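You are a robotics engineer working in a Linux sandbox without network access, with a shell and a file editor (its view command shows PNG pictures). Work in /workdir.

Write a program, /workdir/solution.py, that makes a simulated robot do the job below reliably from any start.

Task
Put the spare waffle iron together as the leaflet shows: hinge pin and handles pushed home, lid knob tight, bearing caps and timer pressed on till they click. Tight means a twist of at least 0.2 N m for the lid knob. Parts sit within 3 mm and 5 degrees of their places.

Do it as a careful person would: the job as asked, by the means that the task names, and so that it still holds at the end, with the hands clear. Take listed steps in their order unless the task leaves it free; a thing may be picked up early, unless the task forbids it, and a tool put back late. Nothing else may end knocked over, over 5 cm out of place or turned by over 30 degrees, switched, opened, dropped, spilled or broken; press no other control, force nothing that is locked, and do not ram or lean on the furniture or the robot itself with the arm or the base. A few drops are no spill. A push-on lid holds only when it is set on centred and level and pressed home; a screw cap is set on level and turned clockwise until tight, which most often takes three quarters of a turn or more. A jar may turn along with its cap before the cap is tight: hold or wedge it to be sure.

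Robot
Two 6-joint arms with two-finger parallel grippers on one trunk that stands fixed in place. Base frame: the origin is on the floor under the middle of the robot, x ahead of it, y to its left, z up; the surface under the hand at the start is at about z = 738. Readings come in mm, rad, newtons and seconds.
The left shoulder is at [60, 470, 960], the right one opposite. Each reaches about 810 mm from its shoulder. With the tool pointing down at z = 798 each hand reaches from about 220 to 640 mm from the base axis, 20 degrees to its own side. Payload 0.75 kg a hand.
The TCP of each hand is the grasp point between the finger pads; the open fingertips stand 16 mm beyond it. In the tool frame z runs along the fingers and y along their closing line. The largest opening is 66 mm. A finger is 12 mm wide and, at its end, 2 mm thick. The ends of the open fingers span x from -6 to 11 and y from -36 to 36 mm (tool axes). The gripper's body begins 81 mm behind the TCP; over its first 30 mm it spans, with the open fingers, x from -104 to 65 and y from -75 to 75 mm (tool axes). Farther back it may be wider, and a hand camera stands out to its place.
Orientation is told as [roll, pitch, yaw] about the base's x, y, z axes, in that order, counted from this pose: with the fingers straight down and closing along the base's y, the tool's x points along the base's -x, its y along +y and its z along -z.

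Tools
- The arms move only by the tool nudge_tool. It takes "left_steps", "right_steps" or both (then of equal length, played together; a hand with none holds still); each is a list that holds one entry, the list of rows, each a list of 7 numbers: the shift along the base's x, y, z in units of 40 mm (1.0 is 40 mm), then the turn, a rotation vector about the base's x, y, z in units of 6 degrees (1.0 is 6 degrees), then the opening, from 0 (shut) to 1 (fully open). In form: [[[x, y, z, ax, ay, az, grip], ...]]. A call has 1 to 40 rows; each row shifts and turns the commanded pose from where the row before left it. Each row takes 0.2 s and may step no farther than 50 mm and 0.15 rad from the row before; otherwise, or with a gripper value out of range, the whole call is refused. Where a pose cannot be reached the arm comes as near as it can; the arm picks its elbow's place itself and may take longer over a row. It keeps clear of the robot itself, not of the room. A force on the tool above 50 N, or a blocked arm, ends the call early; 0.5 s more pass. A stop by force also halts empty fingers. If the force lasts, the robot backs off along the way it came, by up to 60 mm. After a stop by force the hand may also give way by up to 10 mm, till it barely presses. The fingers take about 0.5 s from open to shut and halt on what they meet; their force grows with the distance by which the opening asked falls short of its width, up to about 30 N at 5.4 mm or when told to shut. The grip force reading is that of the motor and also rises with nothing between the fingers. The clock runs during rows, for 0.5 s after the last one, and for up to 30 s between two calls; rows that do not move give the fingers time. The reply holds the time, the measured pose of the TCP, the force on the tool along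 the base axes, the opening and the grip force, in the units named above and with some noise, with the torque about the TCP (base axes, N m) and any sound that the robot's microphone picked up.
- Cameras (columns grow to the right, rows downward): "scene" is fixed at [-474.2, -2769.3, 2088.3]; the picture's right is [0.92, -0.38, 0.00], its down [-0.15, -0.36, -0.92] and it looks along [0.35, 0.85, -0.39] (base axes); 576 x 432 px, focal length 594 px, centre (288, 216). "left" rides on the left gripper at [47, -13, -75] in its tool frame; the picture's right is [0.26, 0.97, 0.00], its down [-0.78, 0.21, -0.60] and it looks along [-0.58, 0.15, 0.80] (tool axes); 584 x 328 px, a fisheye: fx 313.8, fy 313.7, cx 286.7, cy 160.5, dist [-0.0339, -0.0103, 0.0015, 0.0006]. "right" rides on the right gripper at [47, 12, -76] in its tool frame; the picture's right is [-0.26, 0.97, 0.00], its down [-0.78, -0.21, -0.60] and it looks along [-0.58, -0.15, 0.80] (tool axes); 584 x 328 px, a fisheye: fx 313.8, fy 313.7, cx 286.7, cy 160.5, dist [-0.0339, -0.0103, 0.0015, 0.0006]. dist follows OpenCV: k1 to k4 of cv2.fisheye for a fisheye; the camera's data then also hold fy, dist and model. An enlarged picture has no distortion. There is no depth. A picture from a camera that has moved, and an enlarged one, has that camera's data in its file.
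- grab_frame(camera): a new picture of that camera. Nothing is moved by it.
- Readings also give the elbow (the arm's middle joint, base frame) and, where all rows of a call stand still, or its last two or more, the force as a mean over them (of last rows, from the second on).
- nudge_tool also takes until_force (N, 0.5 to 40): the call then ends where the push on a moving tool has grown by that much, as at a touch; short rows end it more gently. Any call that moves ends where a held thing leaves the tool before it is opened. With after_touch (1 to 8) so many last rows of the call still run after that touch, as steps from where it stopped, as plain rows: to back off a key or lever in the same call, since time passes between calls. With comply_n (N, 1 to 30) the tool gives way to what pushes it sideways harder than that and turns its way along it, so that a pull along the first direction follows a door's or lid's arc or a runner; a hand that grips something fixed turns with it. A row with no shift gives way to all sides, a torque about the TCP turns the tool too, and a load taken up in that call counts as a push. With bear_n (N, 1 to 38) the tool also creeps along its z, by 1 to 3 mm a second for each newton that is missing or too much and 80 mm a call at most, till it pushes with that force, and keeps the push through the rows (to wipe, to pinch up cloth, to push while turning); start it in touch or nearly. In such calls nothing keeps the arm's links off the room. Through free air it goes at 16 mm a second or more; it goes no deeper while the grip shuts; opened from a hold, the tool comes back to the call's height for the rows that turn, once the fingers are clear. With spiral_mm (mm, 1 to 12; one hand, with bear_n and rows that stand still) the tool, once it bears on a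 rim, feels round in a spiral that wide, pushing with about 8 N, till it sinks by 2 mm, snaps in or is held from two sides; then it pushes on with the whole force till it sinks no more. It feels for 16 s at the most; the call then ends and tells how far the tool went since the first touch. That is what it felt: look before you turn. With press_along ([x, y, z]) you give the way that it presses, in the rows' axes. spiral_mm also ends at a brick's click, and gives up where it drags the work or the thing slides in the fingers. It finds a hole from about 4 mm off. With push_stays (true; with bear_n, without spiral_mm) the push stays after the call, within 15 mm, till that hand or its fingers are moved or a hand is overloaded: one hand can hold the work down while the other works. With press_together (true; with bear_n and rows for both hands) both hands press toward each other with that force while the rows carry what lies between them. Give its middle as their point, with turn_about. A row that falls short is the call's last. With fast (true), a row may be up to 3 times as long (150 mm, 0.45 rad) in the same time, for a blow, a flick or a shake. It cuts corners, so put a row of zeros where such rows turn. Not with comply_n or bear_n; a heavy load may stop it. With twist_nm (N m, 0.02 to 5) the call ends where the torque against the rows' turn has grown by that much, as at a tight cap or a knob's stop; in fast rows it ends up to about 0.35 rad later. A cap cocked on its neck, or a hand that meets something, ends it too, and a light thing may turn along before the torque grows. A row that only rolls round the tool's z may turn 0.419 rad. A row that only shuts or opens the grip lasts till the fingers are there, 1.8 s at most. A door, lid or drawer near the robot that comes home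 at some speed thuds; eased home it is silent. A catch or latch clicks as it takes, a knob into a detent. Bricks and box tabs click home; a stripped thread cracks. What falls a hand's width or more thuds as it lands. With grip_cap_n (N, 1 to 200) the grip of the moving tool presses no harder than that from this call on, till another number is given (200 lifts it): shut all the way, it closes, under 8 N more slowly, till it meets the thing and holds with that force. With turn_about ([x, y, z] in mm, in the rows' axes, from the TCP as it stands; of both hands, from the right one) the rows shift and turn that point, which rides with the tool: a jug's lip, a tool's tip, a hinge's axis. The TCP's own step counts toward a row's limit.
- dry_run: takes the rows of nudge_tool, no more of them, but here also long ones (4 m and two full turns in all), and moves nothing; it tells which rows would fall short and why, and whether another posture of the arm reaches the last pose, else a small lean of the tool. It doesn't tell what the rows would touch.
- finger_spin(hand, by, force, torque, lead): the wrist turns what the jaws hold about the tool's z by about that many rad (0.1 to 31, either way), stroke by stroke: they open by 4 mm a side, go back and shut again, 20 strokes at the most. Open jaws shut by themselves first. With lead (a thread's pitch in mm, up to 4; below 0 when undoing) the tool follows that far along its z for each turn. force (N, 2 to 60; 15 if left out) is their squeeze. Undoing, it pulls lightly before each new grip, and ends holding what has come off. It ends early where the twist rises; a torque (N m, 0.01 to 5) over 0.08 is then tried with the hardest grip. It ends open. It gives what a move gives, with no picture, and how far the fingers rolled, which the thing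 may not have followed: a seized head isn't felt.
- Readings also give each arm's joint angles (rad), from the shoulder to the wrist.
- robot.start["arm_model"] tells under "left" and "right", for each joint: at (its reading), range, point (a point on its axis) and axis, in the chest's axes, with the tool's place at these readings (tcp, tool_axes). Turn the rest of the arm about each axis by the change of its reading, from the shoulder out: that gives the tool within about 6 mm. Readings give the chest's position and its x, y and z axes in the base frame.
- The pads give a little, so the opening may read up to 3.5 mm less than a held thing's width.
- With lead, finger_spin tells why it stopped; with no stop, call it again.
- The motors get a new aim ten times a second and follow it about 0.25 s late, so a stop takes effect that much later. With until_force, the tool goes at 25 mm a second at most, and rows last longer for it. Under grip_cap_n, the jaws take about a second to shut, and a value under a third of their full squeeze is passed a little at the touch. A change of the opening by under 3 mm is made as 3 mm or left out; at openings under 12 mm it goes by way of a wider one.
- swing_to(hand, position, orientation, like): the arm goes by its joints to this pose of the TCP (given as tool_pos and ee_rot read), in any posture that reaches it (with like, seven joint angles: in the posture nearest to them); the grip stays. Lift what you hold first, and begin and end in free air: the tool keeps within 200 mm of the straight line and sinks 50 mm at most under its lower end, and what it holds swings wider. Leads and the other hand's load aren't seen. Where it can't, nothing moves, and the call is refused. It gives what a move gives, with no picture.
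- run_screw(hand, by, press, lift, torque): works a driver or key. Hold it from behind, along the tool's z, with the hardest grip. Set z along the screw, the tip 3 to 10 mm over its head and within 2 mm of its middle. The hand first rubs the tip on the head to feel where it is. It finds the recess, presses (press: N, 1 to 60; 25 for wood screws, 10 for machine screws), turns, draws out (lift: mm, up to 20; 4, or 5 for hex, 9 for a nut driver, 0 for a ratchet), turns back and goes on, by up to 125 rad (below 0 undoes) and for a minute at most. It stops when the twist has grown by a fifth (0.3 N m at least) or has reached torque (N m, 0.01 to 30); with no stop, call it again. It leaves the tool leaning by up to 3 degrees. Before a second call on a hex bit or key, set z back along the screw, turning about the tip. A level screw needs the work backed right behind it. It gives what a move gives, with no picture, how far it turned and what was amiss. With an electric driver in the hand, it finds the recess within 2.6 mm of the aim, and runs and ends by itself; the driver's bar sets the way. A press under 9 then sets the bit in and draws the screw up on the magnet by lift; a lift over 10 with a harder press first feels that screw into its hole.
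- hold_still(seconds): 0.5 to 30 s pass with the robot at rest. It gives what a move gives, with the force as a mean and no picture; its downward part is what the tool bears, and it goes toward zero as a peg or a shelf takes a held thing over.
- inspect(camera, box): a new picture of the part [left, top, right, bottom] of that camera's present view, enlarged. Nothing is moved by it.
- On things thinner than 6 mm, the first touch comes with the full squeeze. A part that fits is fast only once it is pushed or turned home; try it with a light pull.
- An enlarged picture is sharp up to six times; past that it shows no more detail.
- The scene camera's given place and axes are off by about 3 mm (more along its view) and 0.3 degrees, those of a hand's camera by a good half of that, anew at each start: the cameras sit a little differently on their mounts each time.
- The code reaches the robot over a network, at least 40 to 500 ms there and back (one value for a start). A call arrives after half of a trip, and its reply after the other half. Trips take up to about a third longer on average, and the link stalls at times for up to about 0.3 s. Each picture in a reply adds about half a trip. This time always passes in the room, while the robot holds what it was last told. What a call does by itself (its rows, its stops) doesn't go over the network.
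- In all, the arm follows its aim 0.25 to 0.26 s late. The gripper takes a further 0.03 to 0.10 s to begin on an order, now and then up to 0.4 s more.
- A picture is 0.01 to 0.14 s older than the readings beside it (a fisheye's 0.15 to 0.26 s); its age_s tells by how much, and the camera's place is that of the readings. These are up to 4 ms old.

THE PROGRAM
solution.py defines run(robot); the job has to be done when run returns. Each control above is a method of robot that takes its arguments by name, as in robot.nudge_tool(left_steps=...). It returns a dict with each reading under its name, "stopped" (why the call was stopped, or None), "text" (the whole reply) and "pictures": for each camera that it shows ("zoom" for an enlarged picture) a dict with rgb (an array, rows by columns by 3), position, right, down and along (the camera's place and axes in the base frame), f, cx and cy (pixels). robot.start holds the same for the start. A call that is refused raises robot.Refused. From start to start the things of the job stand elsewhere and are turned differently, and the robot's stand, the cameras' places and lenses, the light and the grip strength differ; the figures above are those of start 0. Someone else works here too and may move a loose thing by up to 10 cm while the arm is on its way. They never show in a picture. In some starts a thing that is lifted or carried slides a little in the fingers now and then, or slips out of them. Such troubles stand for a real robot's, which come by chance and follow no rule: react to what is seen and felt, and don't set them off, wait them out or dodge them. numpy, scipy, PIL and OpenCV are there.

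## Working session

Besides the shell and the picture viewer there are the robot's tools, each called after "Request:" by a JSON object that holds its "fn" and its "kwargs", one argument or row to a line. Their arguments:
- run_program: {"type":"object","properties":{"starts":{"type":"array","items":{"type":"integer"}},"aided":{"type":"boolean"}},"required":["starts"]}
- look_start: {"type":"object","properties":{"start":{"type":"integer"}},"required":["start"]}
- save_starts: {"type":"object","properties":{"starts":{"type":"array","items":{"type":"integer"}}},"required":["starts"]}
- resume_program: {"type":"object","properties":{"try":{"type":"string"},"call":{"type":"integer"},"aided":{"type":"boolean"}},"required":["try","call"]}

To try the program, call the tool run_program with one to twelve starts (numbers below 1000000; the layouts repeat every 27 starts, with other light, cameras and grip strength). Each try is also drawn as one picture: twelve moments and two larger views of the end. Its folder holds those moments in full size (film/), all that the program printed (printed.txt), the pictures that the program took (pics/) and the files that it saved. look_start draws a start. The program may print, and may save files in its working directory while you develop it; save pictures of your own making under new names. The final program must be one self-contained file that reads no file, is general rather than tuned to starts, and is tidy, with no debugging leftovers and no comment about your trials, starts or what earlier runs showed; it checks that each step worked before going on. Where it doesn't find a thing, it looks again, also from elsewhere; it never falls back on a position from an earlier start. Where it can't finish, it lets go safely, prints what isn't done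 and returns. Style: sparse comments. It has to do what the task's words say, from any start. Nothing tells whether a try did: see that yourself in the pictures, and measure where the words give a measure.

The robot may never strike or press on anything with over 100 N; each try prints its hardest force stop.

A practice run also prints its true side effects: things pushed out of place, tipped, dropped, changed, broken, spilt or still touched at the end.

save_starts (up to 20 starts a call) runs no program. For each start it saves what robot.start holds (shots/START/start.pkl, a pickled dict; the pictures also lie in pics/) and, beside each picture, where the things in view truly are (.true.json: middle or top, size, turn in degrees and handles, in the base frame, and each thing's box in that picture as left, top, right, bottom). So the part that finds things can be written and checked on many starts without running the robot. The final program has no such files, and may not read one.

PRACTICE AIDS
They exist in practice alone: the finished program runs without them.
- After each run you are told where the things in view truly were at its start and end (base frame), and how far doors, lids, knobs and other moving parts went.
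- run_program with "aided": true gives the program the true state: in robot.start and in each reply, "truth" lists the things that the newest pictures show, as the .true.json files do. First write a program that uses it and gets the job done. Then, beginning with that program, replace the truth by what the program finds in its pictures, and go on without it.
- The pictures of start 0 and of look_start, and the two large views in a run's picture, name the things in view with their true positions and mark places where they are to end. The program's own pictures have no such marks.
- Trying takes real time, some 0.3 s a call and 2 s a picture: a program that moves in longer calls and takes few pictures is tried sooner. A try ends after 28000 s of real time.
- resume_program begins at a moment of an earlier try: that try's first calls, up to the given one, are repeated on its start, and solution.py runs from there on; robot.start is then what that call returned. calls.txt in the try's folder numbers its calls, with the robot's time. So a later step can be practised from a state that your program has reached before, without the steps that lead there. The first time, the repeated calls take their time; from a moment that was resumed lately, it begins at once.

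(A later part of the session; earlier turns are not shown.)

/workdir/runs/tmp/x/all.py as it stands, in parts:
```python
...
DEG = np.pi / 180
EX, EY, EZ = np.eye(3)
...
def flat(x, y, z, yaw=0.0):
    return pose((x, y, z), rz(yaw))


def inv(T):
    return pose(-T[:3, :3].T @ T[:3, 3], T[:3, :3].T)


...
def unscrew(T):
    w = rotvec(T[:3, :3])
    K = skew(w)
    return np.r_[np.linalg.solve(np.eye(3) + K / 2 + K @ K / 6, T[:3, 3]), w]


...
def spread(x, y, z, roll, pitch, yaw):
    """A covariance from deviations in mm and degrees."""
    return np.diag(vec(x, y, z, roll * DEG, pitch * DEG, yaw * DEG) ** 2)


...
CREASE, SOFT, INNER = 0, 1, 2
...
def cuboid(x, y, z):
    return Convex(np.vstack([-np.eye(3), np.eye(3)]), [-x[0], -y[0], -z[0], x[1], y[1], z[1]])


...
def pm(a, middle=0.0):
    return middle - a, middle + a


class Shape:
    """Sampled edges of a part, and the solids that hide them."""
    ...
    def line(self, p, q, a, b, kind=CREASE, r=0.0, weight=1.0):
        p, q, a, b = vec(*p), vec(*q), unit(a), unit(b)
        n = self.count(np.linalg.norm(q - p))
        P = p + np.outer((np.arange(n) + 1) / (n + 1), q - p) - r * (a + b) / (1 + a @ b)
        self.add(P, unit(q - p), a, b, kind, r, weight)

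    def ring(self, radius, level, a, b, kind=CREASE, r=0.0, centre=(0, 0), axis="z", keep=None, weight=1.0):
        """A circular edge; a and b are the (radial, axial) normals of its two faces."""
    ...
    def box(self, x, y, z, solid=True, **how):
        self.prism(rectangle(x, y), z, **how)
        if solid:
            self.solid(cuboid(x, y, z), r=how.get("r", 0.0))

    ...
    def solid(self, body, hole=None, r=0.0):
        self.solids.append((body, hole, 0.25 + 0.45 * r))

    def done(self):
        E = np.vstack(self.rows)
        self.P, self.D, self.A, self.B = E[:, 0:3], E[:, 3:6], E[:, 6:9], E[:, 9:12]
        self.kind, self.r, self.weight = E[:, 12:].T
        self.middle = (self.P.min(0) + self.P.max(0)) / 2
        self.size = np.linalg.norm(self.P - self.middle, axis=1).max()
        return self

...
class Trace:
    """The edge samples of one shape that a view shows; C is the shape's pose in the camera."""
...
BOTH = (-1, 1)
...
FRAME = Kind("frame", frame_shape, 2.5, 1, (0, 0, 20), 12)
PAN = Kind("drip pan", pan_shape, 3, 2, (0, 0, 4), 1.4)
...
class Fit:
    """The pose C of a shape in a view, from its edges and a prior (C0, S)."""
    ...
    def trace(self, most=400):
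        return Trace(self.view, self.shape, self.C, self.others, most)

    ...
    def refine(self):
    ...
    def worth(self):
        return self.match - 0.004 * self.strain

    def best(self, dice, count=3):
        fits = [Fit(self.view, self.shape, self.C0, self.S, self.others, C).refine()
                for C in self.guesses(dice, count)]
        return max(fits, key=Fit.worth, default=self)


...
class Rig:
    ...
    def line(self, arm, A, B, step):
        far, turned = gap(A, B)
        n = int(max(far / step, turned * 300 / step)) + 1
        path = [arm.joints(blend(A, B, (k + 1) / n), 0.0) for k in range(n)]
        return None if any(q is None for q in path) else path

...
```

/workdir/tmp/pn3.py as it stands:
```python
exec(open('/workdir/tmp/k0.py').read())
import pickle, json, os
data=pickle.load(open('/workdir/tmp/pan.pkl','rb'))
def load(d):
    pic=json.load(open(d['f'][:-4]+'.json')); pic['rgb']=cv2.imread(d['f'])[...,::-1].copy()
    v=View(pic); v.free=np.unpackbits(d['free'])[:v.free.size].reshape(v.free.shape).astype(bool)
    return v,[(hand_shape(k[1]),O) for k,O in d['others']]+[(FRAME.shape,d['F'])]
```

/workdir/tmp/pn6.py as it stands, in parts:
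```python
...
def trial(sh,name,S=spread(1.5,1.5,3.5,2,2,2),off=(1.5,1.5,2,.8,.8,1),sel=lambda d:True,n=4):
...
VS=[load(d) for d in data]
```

```bash
cd /workdir && cat > tmp/pn8.py <<'EOF'
exec(open('/workdir/tmp/pn6.py').read())
def var2(X=100,Y=90,Z=16.3,R=10,r=1.0,W=2.4,tx=22,ty=88.5,tt=1.5,tz=32,sole=0.5,tab=2,corner=2,foot=0,sr=3,sz=0):
    s=Shape(3)
    for k in BOTH:
        for a, b, out in (((k * X, R-Y), (k * X, Y-R), k * EX), ((R-X, k * Y), (-tx, k * Y), k * EY),((tx, k * Y), (X-R, k * Y), k * EY)):
            c, d = a - W * out[:2], b - W * out[:2]
            s.line((*a, Z), (*b, Z), out, EZ,r=r)
            s.line((*c, Z), (*d, Z), -out, EZ,SOFT,r=r)
            if sole: s.line((*a, sz), (*b, sz), out, -EZ, r=sr,weight=sole)
            if foot: s.line((*c, 2), (*d, 2), -out, EZ, INNER,weight=foot)
        s.box(pm(tx), pm(tt, k * ty), (17, tz),caps=(None,CREASE),weight=tab)
        for j in BOTH:
            if corner: s.ring(R,Z,(1,0),(0,1),r=r,centre=(k*(X-R),j*(Y-R)),keep=lambda u:(k*u[:,0]>0.1)&(j*u[:,1]>0.1),weight=corner)
    s.solid(cuboid(pm(X), pm(Y), (0, Z)), cuboid(pm(X-2), pm(Y-2), (2, 50)), r=2)
    return s.done()
EOF
cat > tmp/pn9.py <<'EOF'
exec(open('/workdir/tmp/pn8.py').read())
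S=spread(1,1,.4,.2,.2,.5); dice=np.random.RandomState(0)
p=dict(X=100,Y=90,Z=16.3,R=10,r=1.0,W=2.4,tx=22,ty=88.5,tt=1.5,tz=32)
Cs=[Fit(v,var2(**p),d['F']@flat(0,0,18),S,o).best(dice).C for d,(v,o) in zip(data,VS)]
def score(p,keep=False):
    sh=var2(sole=0,**p); fs=[Fit(v,sh,d['F']@flat(0,0,18),S,o,C).refine() for d,(v,o),C in zip(data,VS,Cs)]
    if keep: Cs[:]=[f.C for f in fs]
    return np.mean([f.worth() for f in fs])
for it in range(2):
    for k,st in dict(X=.4,Y=.4,Z=.5,R=1.5,r=.4,W=.4,tx=.5,ty=.5,tt=.4,tz=.6).items():
        vals=[p[k]+j*st for j in (-2,-1,0,1,2)]; sc=[score({**p,k:x}) if x>=0 else 0 for x in vals]
        p[k]=round(vals[int(np.argmax(sc))],2); print(k,p[k],np.round(sc,3)); score(p,True)
print(p); trial(var2(**p),'tuned')
EOF
export OMP_NUM_THREADS=1; time python tmp/pn9.py
```

```text
X 100.0 [0.73 0.74 0.74 0.74 0.74]
Y 90.0 [0.74 0.74 0.74 0.74 0.73]
Z 15.8 [0.75 0.75 0.74 0.73 0.72]
R 11.5 [0.73 0.74 0.75 0.75 0.75]
r 1.0 [0.75 0.75 0.75 0.75 0.75]
W 1.6 [0.77 0.76 0.75 0.75 0.74]
tx 22.0 [0.76 0.76 0.76 0.76 0.75]
ty 88.0 [0.76 0.77 0.76 0.75 0.72]
tt 1.5 [0.74 0.77 0.77 0.76 0.73]
tz 31.4 [0.77 0.77 0.77 0.76 0.75]
X 100.4 [0.76 0.77 0.78 0.78 0.78]
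Y 89.6 [0.78 0.78 0.78 0.77 0.75]
Z 15.8 [0.78 0.78 0.78 0.77 0.76]
R 13.0 [0.77 0.78 0.78 0.78 0.78]
r 1.8 [0.77 0.78 0.78 0.79 0.79]
W 0.8 [0.79 0.79 0.79 0.78 0.77]
tx 22.0 [0.78 0.79 0.79 0.79 0.78]
ty 88.0 [0.77 0.78 0.79 0.79 0.77]
tt 1.5 [0.77 0.78 0.79 0.78 0.75]
tz 31.4 [0.78 0.79 0.79 0.78 0.77]
{'X': 100.4, 'Y': 89.6, 'Z': 15.8, 'R': 13.0, 'r': 1.8, 'W': 0.8, 'tx': 22.0, 'ty': 88.0, 'tt': 1.5, 'tz': 31.4}
tuned                              n 272 bad 0.110 med [-0.23 -0.29 -0.  ] p90 [1.7 2.3 1.9 0.9 1.  0.6] match ok [0.73 0.74 0.81] bad [0.8  0.83]
real	1m15.932s
user	1m15.112s
sys	0m0.923s
```

```bash
cd /workdir && cat > tmp/pn10.py <<'EOF'
exec(open('/workdir/tmp/pn8.py').read())
sh=var2(X=100,Y=89.8,Z=16,R=12,r=1.0,W=2,tx=22,ty=88.2,tz=31.6)
E,bad=trial(sh,'tuned')
for i,d in enumerate(data):
    if bad[4*i:4*i+4].any(): print(i,d['run'],os.path.basename(d['f']),bad[4*i:4*i+4].sum(),E[4*i:4*i+4][bad[4*i:4*i+4]][0].round(2))
for s_,nm in ((PAN.shape,'old'),(sh,'new')):
    trial(s_,nm+' over wide',S=spread(5,5,2,1,1,2.5),off=(5,5,2,.7,.7,2),sel=lambda d:d['over'],n=20)
    trial(s_,nm+' over planar',S=spread(5,5,.7,.3,.3,2.5),off=(5,5,.1,.1,.1,2),sel=lambda d:d['over'],n=20)
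    trial(s_,nm+' near wide',S=spread(4,4,2,1.2,1.2,2.5),off=(4,4,2,.7,.7,2),sel=lambda d:not d['over'],n=4)
    trial(s_,nm+' near planar',S=spread(4,4,.7,.3,.3,2.5),off=(4,4,.1,.1,.1,2),sel=lambda d:not d['over'],n=4)
EOF
export OMP_NUM_THREADS=1; time python tmp/pn10.py; grep -n "pan" runs/053_start46/out.txt | tail -22 | cut -c1-190
```

```text
tuned                              n 272 bad 0.096 med [-0.48 -0.59 -0.4 ] p90 [1.8 2.4 1.8 1.1 1.2 0.7] match ok [0.68 0.72 0.79] bad [0.81 0.83]
0 049_start16 402_right.png 2 [ 0.61 -3.02 -1.28  1.16  0.39 -0.39  0.81  5.23]
4 049_start21 422_right.png 2 [ 0.47 -3.97 -1.56  1.49  0.62 -1.63  0.81  9.71]
8 049_start24 421_right.png 1 [ 0.28 -2.34 -0.95  2.46  1.03 -0.1   0.8   7.13]
20 049_start34 565_right.png 1 [-1.92  0.43 -3.55  1.24 -0.46 -2.    0.79  1.89]
22 049_start8 422_right.png 3 [-0.15 -3.37 -1.51  1.28 -0.25 -1.12  0.76  5.54]
23 049_start8 423_zoom.png 1 [-3.6   2.31  2.19 -0.45  0.21 -1.08  0.72  7.03]
29 051_start31 493_zoom.png 4 [-2.94 -0.69  2.11 -0.01 -0.05 -0.21  0.81 10.81]
36 051_start37 451_right.png 1 [-1.92 -3.64  1.25  1.24  0.91  1.26  0.75  6.45]
42 051_start40 490_right.png 1 [-0.62  3.28 -0.78 -0.87  0.16  0.76  0.84  0.67]
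50 053_start19 471_right.png 1 [-1.51 -2.56 -1.95  2.12  0.68 -0.81  0.8   3.28]
52 053_start46 521_right.png 1 [-0.56 -1.67 -1.53 -0.08  2.05  0.01  0.85  0.53]
53 053_start46 524_left.png 2 [-2.76  1.19 -8.04  1.88  3.21  0.78  0.8   8.57]
56 053_start49 448_right.png 1 [ 1.32  2.74 -8.79  1.78 -2.3  -0.88  0.83  4.55]
60 053_start50 461_right.png 1 [ 1.5   3.29 -6.59  1.45 -2.73 -0.63  0.82 10.76]
62 053_start50 456_right.png 1 [ 2.43 -1.35  2.28  2.6  -0.74 -2.27  0.69  8.82]
64 053_start51 413_right.png 1 [-0.01 -0.59 -1.84  0.51  2.06  0.09  0.82  0.53]
66 053_start51 409_right.png 2 [-1.94 -1.17 -5.2   3.6   0.1  -0.76  0.82  4.13]
old over wide                      n 200 bad 0.395 med [-0.12 -1.71  0.41] p90 [2.  3.2 5.3 1.7 1.9 0.4] match ok [0.65 0.7  0.74] bad [0.76 0.8 ]
old over planar                    n 200 bad 0.170 med [-0.47 -2.11  0.23] p90 [1.8 3.1 1.1 0.7 0.8 0.4] match ok [0.66 0.69 0.73] bad [0.69 0.72]
old near wide                      n 232 bad 0.267 med [-0.09 -0.49 -0.51] p90 [3.  3.3 2.  1.2 1.  1. ] match ok [0.64 0.66 0.72] bad [0.72 0.76]
old near planar                    n 232 bad 0.121 med [-0.32 -0.79 -0.39] p90 [1.9 2.7 1.3 0.5 0.5 0.7] match ok [0.62 0.66 0.72] bad [0.7  0.79]
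new over wide                      n 200 bad 0.080 med [-0.45 -1.85 -0.51] p90 [2.2 2.5 1.3 0.9 1.6 0.3] match ok [0.78 0.78 0.81] bad [0.79 0.81]
new over planar                    n 200 bad 0.000 med [-0.57 -1.88 -0.18] p90 [2.  2.5 0.4 0.4 0.6 0.2] match ok [0.75 0.76 0.8 ] bad 
new near wide                      n 232 bad 0.147 med [-0.5  -0.49 -0.24] p90 [2.  2.6 1.7 1.1 0.7 0.8] match ok [0.68 0.71 0.78] bad [0.79 0.83]
new near planar                    n 232 bad 0.056 med [-0.48 -0.47 -0.22] p90 [1.7 1.7 1.  0.6 0.3 0.5] match ok [0.68 0.71 0.78] bad [0.8  0.83]
444:    v432 l drip pan      ok  m0.66 n292 s14.7 d(-2.0 -1.1 -1.4 | 1.0 -2.0 1.6) err [-2.85 -1.07 -7.93] 0.5
446:    v433 r drip pan      ok  m0.56 n348 s19.2 d(-0.8 0.3 0.2 | -0.8 -0.1 1.4) err [-2.63 -1.6  -7.9 ] 1.3
447:   REPORT c433 drip pan vs seat (-0.9 -1.5 -9.6 | -3.8 -1.5 1.5) truth [424.0, -135.0, 778.0] z[762.0, 794.0] yaw -90.0 tilt 0
449:    v435 l drip pan      ok  m0.60 n341 s 7.0 d(1.1 -0.5 -0.0 | -0.3 -1.3 1.7) err [-2.02 -0.47 -7.86] 2.9
451:    v436 r drip pan      ok  m0.58 n348 s 3.3 d(-0.3 0.8 0.3 | -0.3 0.1 0.1) err [-2.32 -0.71 -7.91] 3.0
452:   REPORT c436 drip pan vs seat (0.0 -1.6 -9.6 | -4.3 -2.5 3.2) truth [424.0, -135.0, 778.0] z[762.0, 794.0] yaw -90.0 tilt 0
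453:TROUBLE c436 Trouble('the drip pan does not sit in its place') | <lambda> do_step fit_pan insist
455:== take drip pan right c438 r 562 tilt 5 slant 0
456:    v440 r drip pan      ok  m0.69 n212 s 3.5 d(1.6 -0.7 0.9 | 0.1 0.1 -2.2) err [-1.9   0.74 -7.62] 0.8
461:    v447 r drip pan      ok  m0.68 n 62 s 0.6 d(-1.8 -0.4 -1.3 | -1.4 2.4 0.3) err [-2.96  0.66 10.64] 0.4
463:    v450 r drip pan      ok  m0.73 n 65 s 1.7 d(-0.3 -0.1 -0.0 | -1.6 -1.1 0.2) err [-4.82  0.08  3.05] -0.0
465:    v451 l drip pan      ok  m0.67 n373 s16.3 d(0.1 0.1 0.5 | 2.0 1.4 -0.4) err [-5.25  0.36  3.41] -0.4
467:    v454 r drip pan      ok  m0.65 n 63 s 0.3 d(0.0 -0.1 -0.1 | -0.3 0.1 -0.0) err [-5.96  0.72  2.62] -0.3
469:    v455 l drip pan      ok  m0.69 n372 s 5.4 d(-0.9 -0.1 0.2 | 0.6 0.3 -0.3) err [-5.85  0.28  2.86] -0.5
476:    v463 r drip pan      ok  m0.64 n 61 s 3.2 d(0.5 0.5 3.0 | 2.5 3.7 -0.7) err [-5.47  0.49  3.43] -1.1
478:    v464 l drip pan      ok  m0.61 n368 s11.1 d(0.4 -0.3 -2.1 | -1.4 -2.8 0.4) err [-5.29  0.71  1.34] -0.5
480:   REPORT c464 drip pan vs seat (1.0 0.3 -0.3 | 1.3 1.0 -0.3) truth [425.0, -135.0, 778.0] z[762.0, 794.0] yaw -90.0 tilt 0
482:    v469 r drip pan      ok  m0.82 n210 s 0.4 d(-0.5 -0.3 0.7 | -0.7 0.5 0.0) err [-3.94 -0.41  2.32] -0.2
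484:    v470 l drip pan      ok  m0.60 n368 s17.3 d(-0.1 0.4 -1.3 | 1.5 -0.5 -0.1) err [-4.55 -0.12  1.51] -0.2
485:   REPORT c470 drip pan vs seat (0.3 -0.2 -0.2 | 0.1 0.1 0.1) truth [425.0, -135.0, 778.0] z[762.0, 794.0] yaw -90.0 tilt 0
486:## saved pan 470
490:JUDGE drip pan       [ 1. -0. -0.] yaw 0.0 height 32.0 tilt 0
real	1m21.710s
user	1m20.883s
sys	0m0.970s
```

```bash
cd /workdir && grep -H "JUDGE drip" runs/053*/out.txt | cut -c1-100; grep -h "JUDGE drip" runs/049*/out.txt runs/051*/out.txt | cut -c20-50 | paste - - - -; cat > tmp/pn11.py <<'EOF'
exec(open('/workdir/tmp/pn8.py').read())
sh=var2(X=100,Y=89.8,Z=16,R=12,r=1.0,W=2,tx=22,ty=88.2,tz=31.6); dice=np.random.RandomState(0); ims=[]
for d,(v,o) in zip(data,VS):
    if not d['over']: continue
    T=d['F']@flat(0,0,18); f=Fit(v,sh,T,spread(5,5,.7,.3,.3,2.5),o).best(dice); e=unscrew(inv(T)@f.C)
    g=Fit(v,FRAME.shape,d['F'],spread(3,3,3,1,1,1),o[:-1]+[(sh,f.C)]).best(dice); e2=unscrew(inv(g.C@flat(0,0,18))@f.C)
    print(d['run'],e[:3].round(1),(e[3:]/DEG).round(1),round(f.match,2),'| refit frame',e2[:3].round(1),(e2[3:]/DEG).round(1),round(g.match,2))
    im=cv2.resize((255*(v.rgb[...,::-1]/255.)**.6).astype(np.uint8),None,fx=3,fy=3,interpolation=cv2.INTER_CUBIC)
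    for t,c in ((f.trace(),(0,0,255)),(Trace(v,FRAME.shape,d['F'],o[:-1]+[(sh,f.C)],600),(0,255,0))):
        for u in t.uv: cv2.circle(im,tuple(np.round(u*3+1).astype(int)),1,c,-1)
    m=(f.trace().uv.mean(0)*3).astype(int); x0=np.clip(m[0]-450,0,im.shape[1]-900); y0=np.clip(m[1]-300,0,im.shape[0]-600)
    ims.append(im[y0:y0+600,x0:x0+900])
cv2.imwrite('/workdir/tmp/a.png',np.vstack([np.hstack(ims[4:6]),np.hstack(ims[6:8])]))
EOF
rm -f tmp/a.png; python tmp/pn11.py
```

```text
runs/053_start19/out.txt:JUDGE drip pan       [ 1.03  0.96 -0.  ] yaw 0.0 height 32.0 tilt 0
runs/053_start46/out.txt:JUDGE drip pan       [ 1. -0. -0.] yaw 0.0 height 32.0 tilt 0
runs/053_start49/out.txt:JUDGE drip pan       [-0.05  1.    0.  ] yaw 0.0 height 32.0 tilt 0
runs/053_start50/out.txt:JUDGE drip pan       [-1.  1. -0.] yaw 0.0 height 32.0 tilt 0
runs/053_start51/out.txt:JUDGE drip pan       [1.1  0.89 0.  ] yaw 0.0 height 32.0 tilt 0
runs/053_start73/out.txt:JUDGE drip pan       [546.27 371.8  -18.  ] yaw -29.0 height 32.0 tilt 0
  [-0.05  1.   -0.  ] yaw 0.0 h	  [ 1.13 -0.85 -0.  ] yaw 0.0 h	  [-0.99 -0.12  0.  ] yaw 0.0 h	  [-1.  1. -0.] yaw 0.0 height 
  [-0.91  1.08  0.  ] yaw 0.0 h	  [-0.  0. -0.] yaw 0.0 height 	  [-0.  0.  0.] yaw 0.0 height 	  [-0.99  0.1   0.  ] yaw 0.0 h
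  [ 0.02 -1.   -0.  ] yaw 0.0 h	  [-0.05  1.    0.  ] yaw 0.0 h	  [-1.  1. -0.] yaw 0.0 height 	  [-1.08  0.91 -0.  ] yaw 0.0 h
  [ 1.   -0.07 -0.  ] yaw 0.0 h	  [ 1.05 -0.95 -0.  ] yaw 0.0 h	  [-0.12  0.99  0.  ] yaw 0.0 h	  [-0. -0. -0.] yaw 0.0 height 
  [0. 0. 0.] yaw 1.0 height 32.	  [-0.91 -1.08 -0.  ] yaw 0.0 h	  [ 0.95 -1.05  0.  ] yaw 0.0 h	  [-0.91 -1.08 -0.  ] yaw 0.0 h
  [ 0.03  1.   -0.  ] yaw 0.0 h	  [-0.  0.  0.] yaw 1.0 height 	  [-0.99 -0.16 -0.  ] yaw -1.0 	  [-1.   -0.09 -0.  ] yaw 0.0 h
053_start19 [-0.8 -2.1 -0.2] [-0.2  0.2 -0. ] 0.84 | refit frame [-0.7 -1.2 -0.5] [ 0.3  0.1 -0.1] 0.68
053_start19 [-1.4 -1.7 -0. ] [-0.3 -0.1  0.2] 0.83 | refit frame [-0.9 -1.1 -0.7] [-0.4 -0.2  0.1] 0.72
053_start46 [-0.5 -1.9 -0.2] [-0.2  0.4 -0.2] 0.83 | refit frame [-0.4 -1.2  0.3] [ 0.1  0.2 -0.2] 0.7
053_start46 [-1.8 -2.1  0.1] [-0.5 -0.4  0. ] 0.78 | refit frame [-1.  -0.9  0.3] [0.4 0.  0.2] 0.56
053_start49 [-0.  -1.9 -0.4] [-0.3  0.3 -0. ] 0.84 | refit frame [-0.1 -1.5 -0.4] [ 0.1  0.3 -0.1] 0.66
053_start49 [-0.2 -2.5 -0.3] [-0.3 -0.5 -0.1] 0.75 | refit frame [-0.3 -2.5  0.1] [-0.3 -0.4 -0.1] 0.7
053_start50 [ 0.1  0.2 -0.2] [-0.2  0.4  0.3] 0.78 | refit frame [0.2 0.4 0.1] [0.1 0.3 0.2] 0.68
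053_start50 [-2.3 -0.2 -0.3] [-0.3 -0.1  0.1] 0.78 | refit frame [-2.2  0.5 -1.1] [-0.2 -0.2 -0. ] 0.66
053_start51 [ 0.5 -1.7 -0.1] [-0.1  0.5  0. ] 0.8 | refit frame [ 0.2 -1.3 -0.1] [0.2 0.6 0.1] 0.68
053_start51 [-1.  -2.6  0.3] [ 0.  -0.7 -0.3] 0.8 | refit frame [-0.5 -2.6 -0.3] [-0.2 -0.6 -0.2] 0.73
```

View /workdir/tmp/a.png

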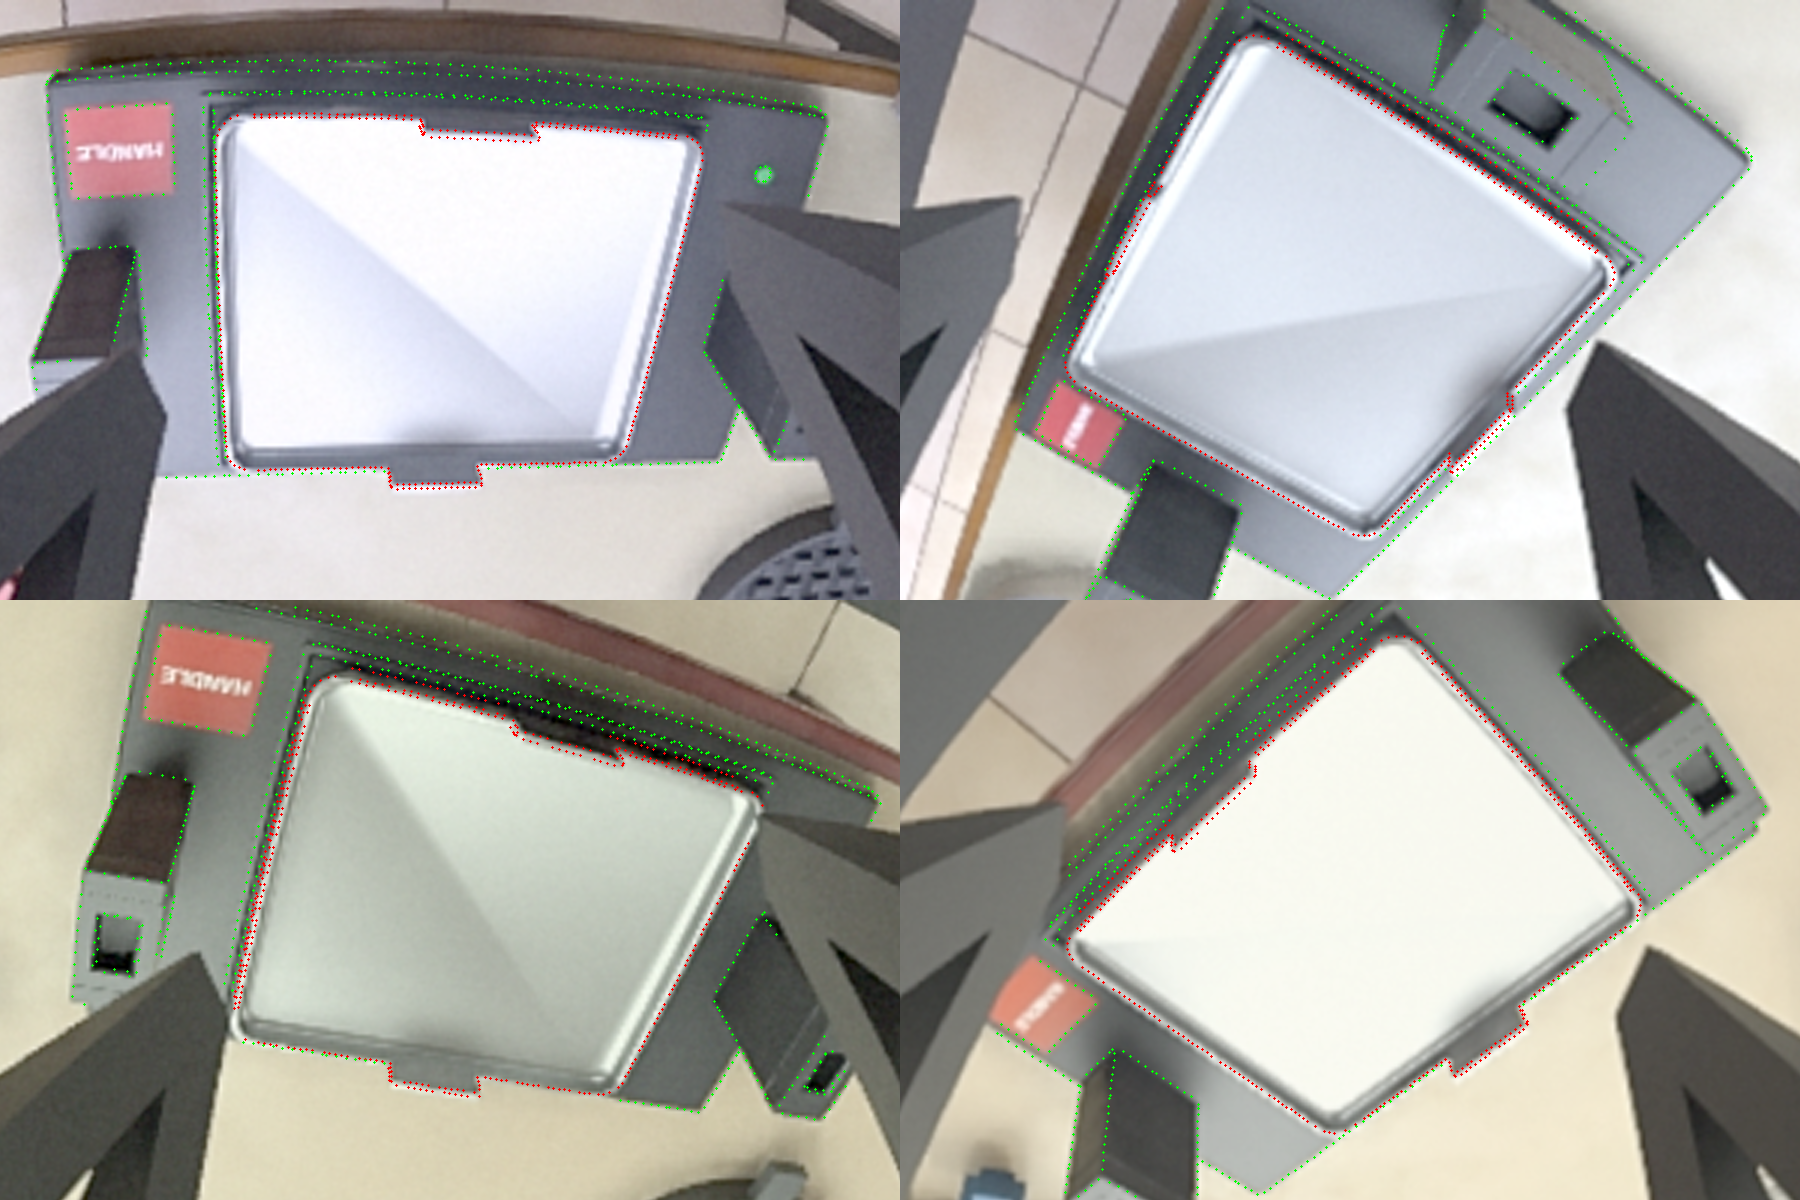

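```bash
cd /workdir && cat src/g_find.py && sed -n 1,177p src/dev_log.py | grep -n "views\|def \|class " && grep -n "PAN" src/*.py | grep -v dev_ | cut -c1-170; ls runs/051_start27 | head -30; cat replay.py | head -60
```

```text
# ---------------------------------------------------------------- finding parts on the table

RED, BLUE, DARK, GREEN, PLAIN = range(5)
UPRIGHT = np.eye(4)


def resting(kind, R):
    """The pose of a part that lies on the table, turned by R."""
    P = kind.skin @ R.T
    return pose((*-P[:, :2].mean(0), -P[:, 2].min()), R)


def toppled(kind):
    """The ways in which a small part can lie other than upright, so far as they look different."""
    ways = {BLOCK: (ry, rx), CAP: (ry, rx), HANDLE: (rx,), KNOB: (rx,), TIMER: (rx, ry)}.get(kind, ())
    turns = [about(k * np.pi / 2) for about in ways for k in (BOTH if kind is TIMER else (1,))]
    return [resting(kind, R) for R in turns + [rx(np.pi)] * (kind in (BLOCK, CAP, KNOB, TIMER))]


def colours(view):
    """How much each pixel is red, blue, dark, green, or none of these."""
    if not hasattr(view, "colours"):
        rgb = cv2.GaussianBlur(view.rgb.astype(np.float32), (0, 0), 1.0)
        light = rgb.mean(2)
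        r, g, b = np.moveaxis(rgb + 8, 2, 0)
        bright = np.percentile(light[view.free], 85) if view.free.any() else 200
        red, blue, green = (np.clip(v, 0, 1) for v in (
            ((r - g) / r - 0.25) / 0.12, ((b - r) / b - 0.25) / 0.15, ((g - r) / g - 0.12) / 0.1 * (g > b)))
        vivid = np.maximum(red, blue)
        dark = np.clip((0.68 - light / bright) / 0.15, 0, 1) * (1 - vivid)
        view.colours = np.array([red, blue, dark, green, (1 - vivid) * (1 - dark)], np.float32)
    return view.colours


def paint(kind, P):
    """The colour of points on a part, or -1 where it tells nothing."""
    x, y, z = P.T
    if kind is FRAME:
        return np.where((abs(x - 140) < 20) & (abs(y + 72) < 18), RED, DARK)
    if kind is PIN:
        return np.where(y < -17, RED, -1)
    if kind is TIMER:
        top = np.where((abs(x) < 16) & (abs(y - 6.5) < 6), GREEN, np.where(np.hypot(x, y + 9.4) < 3.5, RED, -1))
        return np.where(z > 18, np.where((abs(x) > 8) & (y < -4), PLAIN, top), PLAIN)
    return np.full(len(P), {BLOCK: BLUE, HANDLE: RED, CAP: DARK, KNOB: DARK, EARED: DARK, BOSSED: DARK}.get(kind, -1))


def some(rows, most):
    return rows[np.random.RandomState(0).permutation(len(rows))[:most]]


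def tint(view, kind, C):
    """How well the colours in a view agree with a part at C."""
    P = some(kind.skin, 1500)
    uv = view.cam.pixels(apply(C, P))
    shown = view.inside(uv) & ~kind.shape.hides(P, inv(C)[:3, 3], -1.5)
    height = apply(view.arm.eye.pose() @ C, P)[:, 2]
    shown &= (paint(kind, P) != PLAIN) | (height > height.max() - 4)
    colour, (u, v) = paint(kind, P)[shown], uv[shown].round().astype(int).T
    agree = [min(1.0, colours(view)[c, v, u][colour == c].mean() * (3 if c == GREEN else 1))
             for c in np.unique(colour) if c >= 0 and (colour == c).sum() > 3]
    return np.mean(agree) if agree else 1.0


class Stencil:
    """What a part that rests in a given way shows from above: rows of x, y, level, direction or colour, weight."""

    def __init__(self, kind, rest):
        s, above = kind.shape, apply(inv(rest), (0, 0, 5000))
        X, seen, outline = s.facing(above)
        P, D = apply(rest, X), s.D @ rest[:3, :3].T
        keep = seen & (np.abs(D[:, 2]) < 0.3) & ~s.hides(X, above)
        keep &= (np.maximum(s.A @ rest[2, :3], s.B @ rest[2, :3]) > 0.5) & (P[:, 2] > 3)
        level = lambda z: np.round(z / 6) * 6
        edges = np.c_[P[:, :2], level(P[:, 2]), np.arctan2(D[:, 1], D[:, 0]), 1.0 + outline]
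        self.edges = some(edges[keep], 110)
        self.edges[:, 4] /= self.edges[:, 4].sum()
        P, colour = apply(rest, kind.skin), paint(kind, kind.skin)
        keep = (colour >= 0) & ~s.hides(kind.skin, above, -0.8)
        groups = [some(np.c_[P[:, :2], level(P[:, 2]), colour][keep & (colour == c)], 16) for c in set(colour[keep])]
        self.spots = np.vstack([np.zeros((0, 5))] + [np.c_[g, np.full(len(g), 0.6 / len(g) / len(groups))]
                                                     for g in groups])
        self.reach = np.linalg.norm(self.edges[:, :2], axis=1).max()


class Sweep:
    """Slides a stencil over a view that is laid out on the table, within a rectangle of it."""

    def __init__(self, view, C, stencil, low, high, free):
        self.view, self.C, self.stencil, self.free = view, C, stencil, free
        self.cell = np.clip(stencil.reach / 28, 1.5, 4.0)
        self.pad = int(stencil.reach / self.cell) + 6
        self.count = np.maximum(((high - low) / self.cell).astype(int), 1)
        self.origin = low - self.pad * self.cell
        self.grid = np.moveaxis(np.indices(self.count + 2 * self.pad), 0, -1) * self.cell + self.origin
        scale = view.cam.f[0] / np.linalg.norm(apply(C, (*(low + high) / 2, 0)))
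        self.blur = 2 if scale * self.cell < 2.8 else 4 if scale * self.cell < 5.5 else 7
        self.levels, self.layers = {}, {}

    def layer(self, z, direction=None, colour=None):
        if z not in self.levels:
            P = apply(self.C, np.dstack([self.grid, np.full(self.grid.shape[:2], z)]))
            uv = self.view.cam.pixels(P)
            ok = self.view.inside(uv) & (P[..., 2] > 30)
            u, v = np.moveaxis(np.where(ok[..., None], uv + 0.5, 0).astype(int), -1, 0)
            self.levels[z] = u, v, (ok & self.free[v, u]).astype(np.float32), np.gradient(uv, axis=(0, 1))
        u, v, ok, (along_x, along_y) = self.levels[z]
        key = z, direction, colour
        if key not in self.layers:
            if colour is None:
                t = along_x * np.cos(direction * np.pi / 16) + along_y * np.sin(direction * np.pi / 16)
                k = np.round(np.arctan2(t[..., 0], -t[..., 1]) / np.pi * BINS).astype(int) % BINS
                self.layers[key] = self.view.edge_maps(self.blur)[k, v, u] * ok
            else:
                self.layers[key] = (colours(self.view)[colour, v, u] - 0.5) * ok
        return self.layers[key], ok

    def scores(self, yaw, first, count):
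        total, shown = np.zeros((2, *count), np.float32)
        R = rz(yaw)[:2, :2] / self.cell
        for rows in (self.stencil.edges, self.stencil.spots):
            places = np.round(rows[:, :2] @ R.T).astype(int) + self.pad + first
            for (i, j), (z, what, weight) in zip(places.tolist(), rows[:, 2:].tolist()):
                if rows is self.stencil.edges:
                    layer, ok = self.layer(z, direction=round((what + yaw) / np.pi * 16) % 16)
                    shown += weight * ok[i:i + count[0], j:j + count[1]]
                else:
                    layer, ok = self.layer(z, colour=int(what))
                total += weight * layer[i:i + count[0], j:j + count[1]]
        return total / np.maximum(shown, 0.75) - (shown < 0.45)

    def places(self, turns, most):
        """The likeliest places, each as its score and a few poses."""
        step = self.cell / self.stencil.reach
        yaws = np.arange(0, 2 * np.pi / turns, max(2 * step, 6 * DEG)) if turns else np.zeros(1)
        stack = np.array([self.scores(yaw, 0, self.count) for yaw in yaws])
        best, found = stack.max(0), []
        while len(found) < most and best.max() > 0.12:
            at = np.array(np.unravel_index(best.argmax(), best.shape))
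            by_yaw, poses = stack[(slice(None), *(slice(max(a - 2, 0), a + 3) for a in at))].max((1, 2)), []
            for _ in range(2 if turns else 1):
                coarse = yaws[by_yaw.argmax()]
                by_yaw[np.abs(wrap(yaws - coarse, 2 * np.pi / max(turns, 1))) < 0.5] = -9
                fine = coarse + (np.arange(-3, 4) * 1.5 * DEG if turns else np.zeros(1))
                near = np.array([self.scores(yaw, at - 3, (7, 7)) for yaw in fine])
                k, i, j = np.unravel_index(near.argmax(), near.shape)
                poses.append((near.max(), flat(*self.grid[tuple(at + self.pad - 3 + (i, j))], 0, fine[k])))
            top = max(score for score, _ in poses)
            found.append((top, [T for score, T in poses if score > 0.7 * top]))
            best[np.linalg.norm(np.moveaxis(np.indices(best.shape), 0, -1) - at, axis=2) * self.cell < 28] = -9
        return found
6:def say(*a):
10:def true_parts(reply):
12:def show(T):
14:class Spy:
15:    def __init__(self, robot):
17:    def __getattr__(self, name):
18:        def call(**kw):
32:class Logged:
33:    views = None
34:    def picture(self, arm, *a, **k):
37:        if self.views is not None:
38:            self.views.append(dict(n=self.robot.n, hand=arm.hand, pic=self.robot.pic, reply={k: v for k, v in self.reply.items() if k not in ('pictures', 'truth')}, eye=arm.eye.pose(), truth=[(k.name, T) for k, T, t in self.robot.truth]))
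40:    def flush(self):
48:    def record(self, view, part, fit, good):
57:    def noted(self, view, trials):
64:    def noted_end(self, view, part, k, pixels, shown):
66:    def advanced(self, arm, goal, way, force):
68:    def take(self, arm, part, grip):
74:    def send(self, plans, **how):
81:def save_state(w, name):
82:    robot, w.robot, cur, w.cur, views, w.views = w.robot, None, getattr(w, 'cur', None), None, w.views, None
84:    class P(pickle.Pickler):
85:        def persistent_id(self, o):
91:    w.robot, w.cur, w.views = robot, cur, views
92:def load_state(cls, robot, blob, n):
94:    class U(pickle.Unpickler):
95:        def persistent_load(self, p):
99:def truth_init(w):
111:def finish(w):
113:    if w.views is not None: pickle.dump(w.views, open('views.pkl', 'wb'))
114:def _report(self, seat):
122:def _troubled(self, t):
126:class Full(Logged, Job):
127:    def look_at(self, arm, at, d):
130:    def lose(self, part):
132:    def steps(self):
136:    def attempt(self, action, most):
140:    def go_on(self):
143:def judge(w):
152:def full_run(w, action):
163:def run_steps(w, first, last):
170:def patch(w):
src/d_parts.py:161:PAN = Kind("drip pan", pan_shape, 3, 2, (0, 0, 4), 1.4)
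src/i_survey.py:5:LARGE = (FRAME, EARED, BOSSED, LID, HOUSING, PAN)
src/i_survey.py:20:    return {EARED: abs(y) > 88, HOUSING: (z > 28) | (x > 182), PAN: z > 17, LID: abs(x) > 97,
src/i_survey.py:49:            self.rank = worth + 0.4 * (fits[3] - 0.5) * (shares[3] > 0.2) - 0.12 * (kind in (PAN, BOSSED))
src/j_hands.py:48:    if kind is PAN:
src/k_table.py:61:        taken += [self.way_in(p) for p in self.of_kind(PAN) if p is not part and p.parent is self.table]
src/m_job.py:5:ORDER = (PAN, BLOCK, BLOCK, HOUSING, CAP, CAP, HANDLE, EARED, BOSSED, LID, PIN, KNOB, TIMER, HANDLE)
src/m_job.py:18:        return [(self.fit_pan, Seat(PAN, frame, flat(0, 0, 18), 5)),
src/m_job.py:347:        if self.tries and part.kind in (PAN, BOSSED, LID) and part.parent is self.table:
calls.txt
film
film.png
moves.pkl
out.txt
pics
printed.txt
solution.py
state_s0_337.pkl
state_s10_936.pkl
state_s11_997.pkl
state_s12_1102.pkl
state_s13_1157.pkl
state_s14_1269.pkl
state_s14_1272.pkl
state_s14_1275.pkl
state_s14_1297.pkl
state_s14_1340.pkl
state_s1_468.pkl
state_s2_504.pkl
state_s3_541.pkl
state_s4_586.pkl
state_s5_646.pkl
state_s6_698.pkl
state_s7_776.pkl
state_s8_858.pkl
state_s9_890.pkl
state_table_92.pkl
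v0006.jpg
v0008.jpg
import pickle,os,sys,glob
src=''.join(open(f).read() for f in sorted(glob.glob('/workdir/src/[a-z]_*.py'))+['/workdir/src/dev_log.py'])
os.makedirs('/workdir/runs/tmp',exist_ok=True); os.chdir('/workdir/runs/tmp')
for f in glob.glob('v*.jpg'): os.remove(f)
exec(compile(src,'all.py','exec')); open('all.py','w').write(src); os.chdir('/workdir/runs/tmp')
KINDS={k.name:k for k,_ in NAMES.values()}
class Dev(Logged,Rig): pass
class Fake:
    class Refused(Exception): pass
def load(run):
    s=run.split('start')[1]; V=pickle.load(open(f'/workdir/runs/{run}/views.pkl','rb'))
    f=Fake(); f.start=pickle.load(open(f'/workdir/shots/{s}/start.pkl','rb')); w=Dev(Spy(f))
    T={(n,*T[:2,3].round(-1)):(KINDS[n],T,None) for v in V for n,T in v['truth']}; w.robot.truth=list(T.values())
    return w,V
def feed(w,v):
    w.flush(); w.note(v['reply']); arm=getattr(w,v['hand']); view=View(v['pic']); view.arm=arm; arm.mask(view); w.robot.n=v['n']; w.cur=(v['n'],view,[]); return view
def mount(w,view):
    arm=view.arm; view.free=view.rgb.max(2)>0
    C,_,S=w.belief.relative(arm.eye,arm.fingers); fit=Fit(view,finger_edges(arm.width),C,S).best(w.belief.dice); w.belief.take(arm.eye,arm.fingers,fit)
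```

```bash
cd /workdir && sed -n 1,150p src/i_survey.py; ls runs/*/views.pkl | tr '\n' ' ' | cut -c1-900
```

```text
# ---------------------------------------------------------------- looking over the table

LARGE = (FRAME, EARED, BOSSED, LID, HOUSING, PAN)
SMALL = (BLOCK, HANDLE, PIN, TIMER, CAP, KNOB)
PAIRS = (BLOCK, HANDLE, CAP)
LOOKS = {"right": ((400, -560), (690, -620), (640, -360), (590, -150), (380, -260), (380, -80)),
         "left": ((400, 260), (680, 380), (630, 140), (560, -80), (380, -20))}
MIDDLES = ((600, -150), (660, -230), (560, -60), (700, -80), (500, -260), (450, -100), (600, 80), (600, -400))
STENCILS = {}
HOLLOW = np.array([(-36.5, y, z) for y in range(-5, 6, 2) for z in range(7, 14)])
RIM = np.array([(-36.8, y, z) for y in pm(10.3) for z in range(3, 18, 2)]
               + [(-36.8, y, z) for y in range(-9, 10, 2) for z in pm(8.2, 10)])


def telltale(kind, X):
    """The edges that tell a part from one that is much like it, or from itself turned round."""
    x, y, z = X.T
    return {EARED: abs(y) > 88, HOUSING: (z > 28) | (x > 182), PAN: z > 17, LID: abs(x) > 97,
            KNOB: (z > 16) | (z < 1)}.get(kind, z > 16)


def by_pieces(fit, kind):
    """For each third of a part and for its telltale: the share that is in view, and how much of that fits."""
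    eye = inv(fit.C)[:3, 3]
    X, seen, _ = fit.shape.facing(eye)
    seen[seen] = ~fit.shape.hides(X[seen], eye)
    along = X[:, np.ptp(X[:, :2], axis=0).argmax()]
    third = np.digitize(along, np.percentile(along[seen], (33, 67)))
    pieces = np.array([third == 0, third == 1, third == 2, telltale(kind, X)])
    t = fit.trace(9999)
    if len(t.uv) < 12:
        return np.zeros((2, 4))
    t.search(4)
    trust = t.pull(fit.C, max(1.0, 0.25 * fit.view.cam.f[0] / np.linalg.norm(eye)))[1]
    shown = pieces[:, t.index].sum(1)
    return shown / (pieces[:, seen].sum(1) + 1e-9), pieces[:, t.index] @ trust / (shown + 1e-9)


class Trial:
    """A kind of part tried at a place in a view."""

    def __init__(self, kind, local, fit, bar):
        self.kind, self.local, self.fit, self.rank, self.good = kind, local, fit, 0.0, False
        if fit.shown > (60 if kind in LARGE else 10) and fit.strain < 30:
            shares, fits = by_pieces(fit, kind)
            worth = fit.worth() - max(0.0, 0.5 - tint(fit.view, kind, fit.C))
            self.rank = worth + 0.4 * (fits[3] - 0.5) * (shares[3] > 0.2) - 0.12 * (kind in (PAN, BOSSED))
            self.good = worth > bar and fits.min() > 0.35 and shares.min() > (0.4 if kind in LARGE else 0.7)


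class Finder(Rig):
    def __init__(self, robot):
        super().__init__(robot)
        self.probe = Part(self.belief, KNOB, self.table, np.eye(4), np.zeros((6, 6)))
        self.turn, self.leads, self.handled, self.dropped = 0, [], [], []

    def of_kind(self, kind):
        return [p for p in self.parts if p.kind is kind]

    def missing(self):
        return [k for k in LARGE + SMALL if len(self.of_kind(k)) < 1 + (k in PAIRS)]

    def unexplained(self, view, claimed=()):
        """The pixels that show no known thing."""
        back, other = inv(view.arm.eye.pose()), self.other(view.arm)
        covered = np.zeros(view.free.shape, np.uint8)
        clouds = [(apply(p.pose(), p.kind.coarse), 7) for p in self.parts] + [(P, 7) for P in claimed] + [
            (self.leaflet, 11), (apply(other.pose(), hand_points(66)), 15), (other.limbs(), 45)]
        for P, radius in clouds:
            P = apply(back, P)
            P = P[P[:, 2] > 20]
            sizes = radius * view.cam.f[0] / np.linalg.norm(P, axis=1)
            for uv, size in zip(view.cam.pixels(P).round().astype(int).tolist(), sizes.round().astype(int).tolist()):
                cv2.circle(covered, uv, size, 1, -1)
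        return covered == 0

    def candidates(self, view, kind, free):
        if kind not in STENCILS:
            STENCILS[kind] = [(rest, Stencil(kind, rest)) for rest in [UPRIGHT] + toppled(kind)]
        eye, found = inv(self.table.pose()) @ view.arm.eye.pose(), []
        low = np.maximum(eye[:2, 3] - 430, (260 if kind in LARGE else 200, -860))
        high = np.minimum(eye[:2, 3] + 430, (880, 620))
        for rest, stencil in STENCILS[kind][:None if self.turn or kind in self.handled else 1]:
            sweep = Sweep(view, inv(eye), stencil, low, high, free)
            places = sweep.places(kind.turns if abs(rest[2, 2]) > 0.5 else 1, 2 if kind in LARGE else 3)
            found += [(score, [T @ rest for T in poses]) for score, poses in places]
        return [(score, poses) for score, poses in found if np.linalg.norm((poses[0] - eye)[:3, 3]) < 600]

    def anywhere(self, kind, local):
        """How little is known of a part's pose at first; a large one that was dropped may lean on something."""
        return lying(local, 60, 30) + spread(0, 0, 8, 5, 5, 0) * (kind in LARGE and kind in self.dropped)

    def trial(self, view, kind, local, leeway):
        probe = self.probe
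        probe.kind, probe.shape = kind, kind.shape
        probe.put(self.table, local, self.anywhere(kind, local))
        wide = self.expect(view, probe)
        sight, up = unit(kind.shape.middle - inv(wide.C0)[:3, 3]), local[2, :3]
        pinned = np.zeros((6, 6))
        pinned[:3, :3] = (np.eye(3) - np.outer(sight, sight)) / leeway ** 2
        pinned[3:, 3:] = np.outer(up, up) * (kind.shape.size / leeway) ** 2
        S = np.linalg.inv(np.linalg.inv(wide.S) + pinned)
        wide.C = Fit(view, kind.shape, wide.C0, (S + S.T) / 2, wide.others).best(self.belief.dice).C
        return Trial(kind, local, wide.refine(), 0.58 - 0.04 * self.turn)

    def adopt(self, trial):
        kind, local, fit, view = trial.kind, trial.local, trial.fit, trial.fit.view
        part = next((p for p in self.lost if p.kind is kind), None)
        if part is None:
            part = Part(self.belief, kind, self.table, local, self.anywhere(kind, local))
        else:
            self.lost.remove(part)
            part.put(self.table, local, self.anywhere(kind, local))
        self.belief.take(view.arm.eye, part, fit)
        part.trust, part.sense = 1, 0.0
        self.parts.append(part)
        self.record(view, part, fit, True)
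        self.check_ends(view, part)

    def crowded(self, kind, local):
        P = apply(self.table.pose() @ local, kind.coarse)
        return any((nearest(cKDTree(apply(p.pose(), p.kind.coarse)[:, :2]), P[:, :2], 6) < 6).mean() > 0.2
                   for p in self.parts if p.parent is self.table)

    def find_large(self, view):
        """The best fit goes first; one that is too little in view is not taken, but keeps others off its place."""
        free, claimed = self.unexplained(view), []
        hints = [(kind, view.arm.eye.pose(), self.table.pose() @ T) for kind in self.missing() if kind in LARGE
                 for score, poses in self.candidates(view, kind, free) if score > 0.2 for T in poses]
        while hints:
            trials = [self.trial(view, kind, self.sighted_anew(view, eye, T), 5.0) for kind, eye, T in hints]
            self.noted(view, trials)
            best = max(trials, key=lambda t: t.rank)
            if best.good:
                self.adopt(best)
            elif best.rank > 0.55:
                claimed.append(apply(view.arm.eye.pose() @ best.fit.C, best.kind.coarse))
                self.follow_up(best)
            hints = [h for h, t in zip(hints, trials) if t.rank > 0.35 and t.kind in self.missing()
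                     and t is not best and (gap(t.local, best.local)[0] > 100 or best.rank < 0.55 and not best.good)]
        return claimed

    def sighted_anew(self, view, eye, T):
        """The place on the table that a view shows where it showed T, when its camera was thought to be at eye."""
        now = inv(self.table.pose()) @ view.arm.eye.pose()
        T = now @ inv(eye) @ T
        return flat(*(now + (T - now) * now[2, 3] / (now - T)[2, 3])[:2, 3], 0, yaw_of(T))

runs/012_start16/views.pkl runs/012_start2/views.pkl runs/014_start24/views.pkl runs/015_start24/views.pkl runs/016_start24/views.pkl runs/017_start24/views.pkl runs/018_start24/views.pkl runs/019_start24/views.pkl runs/020_start24/views.pkl runs/021_start24/views.pkl runs/022_start24/views.pkl runs/023_start24/views.pkl runs/024_start24/views.pkl runs/025_start24/views.pkl runs/026_start24/views.pkl runs/027_start24/views.pkl runs/028_start24/views.pkl runs/029_start24/views.pkl runs/030_start24/views.pkl runs/031_start24/views.pkl runs/032_start24/views.pkl runs/033_start24/views.pkl runs/034_start24/views.pkl runs/035_start24/views.pkl runs/036_start0/views.pkl runs/036_start1/views.pkl runs/036_start13/views.pkl runs/036_start16/views.pkl runs/036_start20/views.pkl runs/036_start3/views.pkl runs/036_start5/views.pkl runs/036_start9/views.pkl runs/038_start0/views.pkl runs/039_start0/
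```

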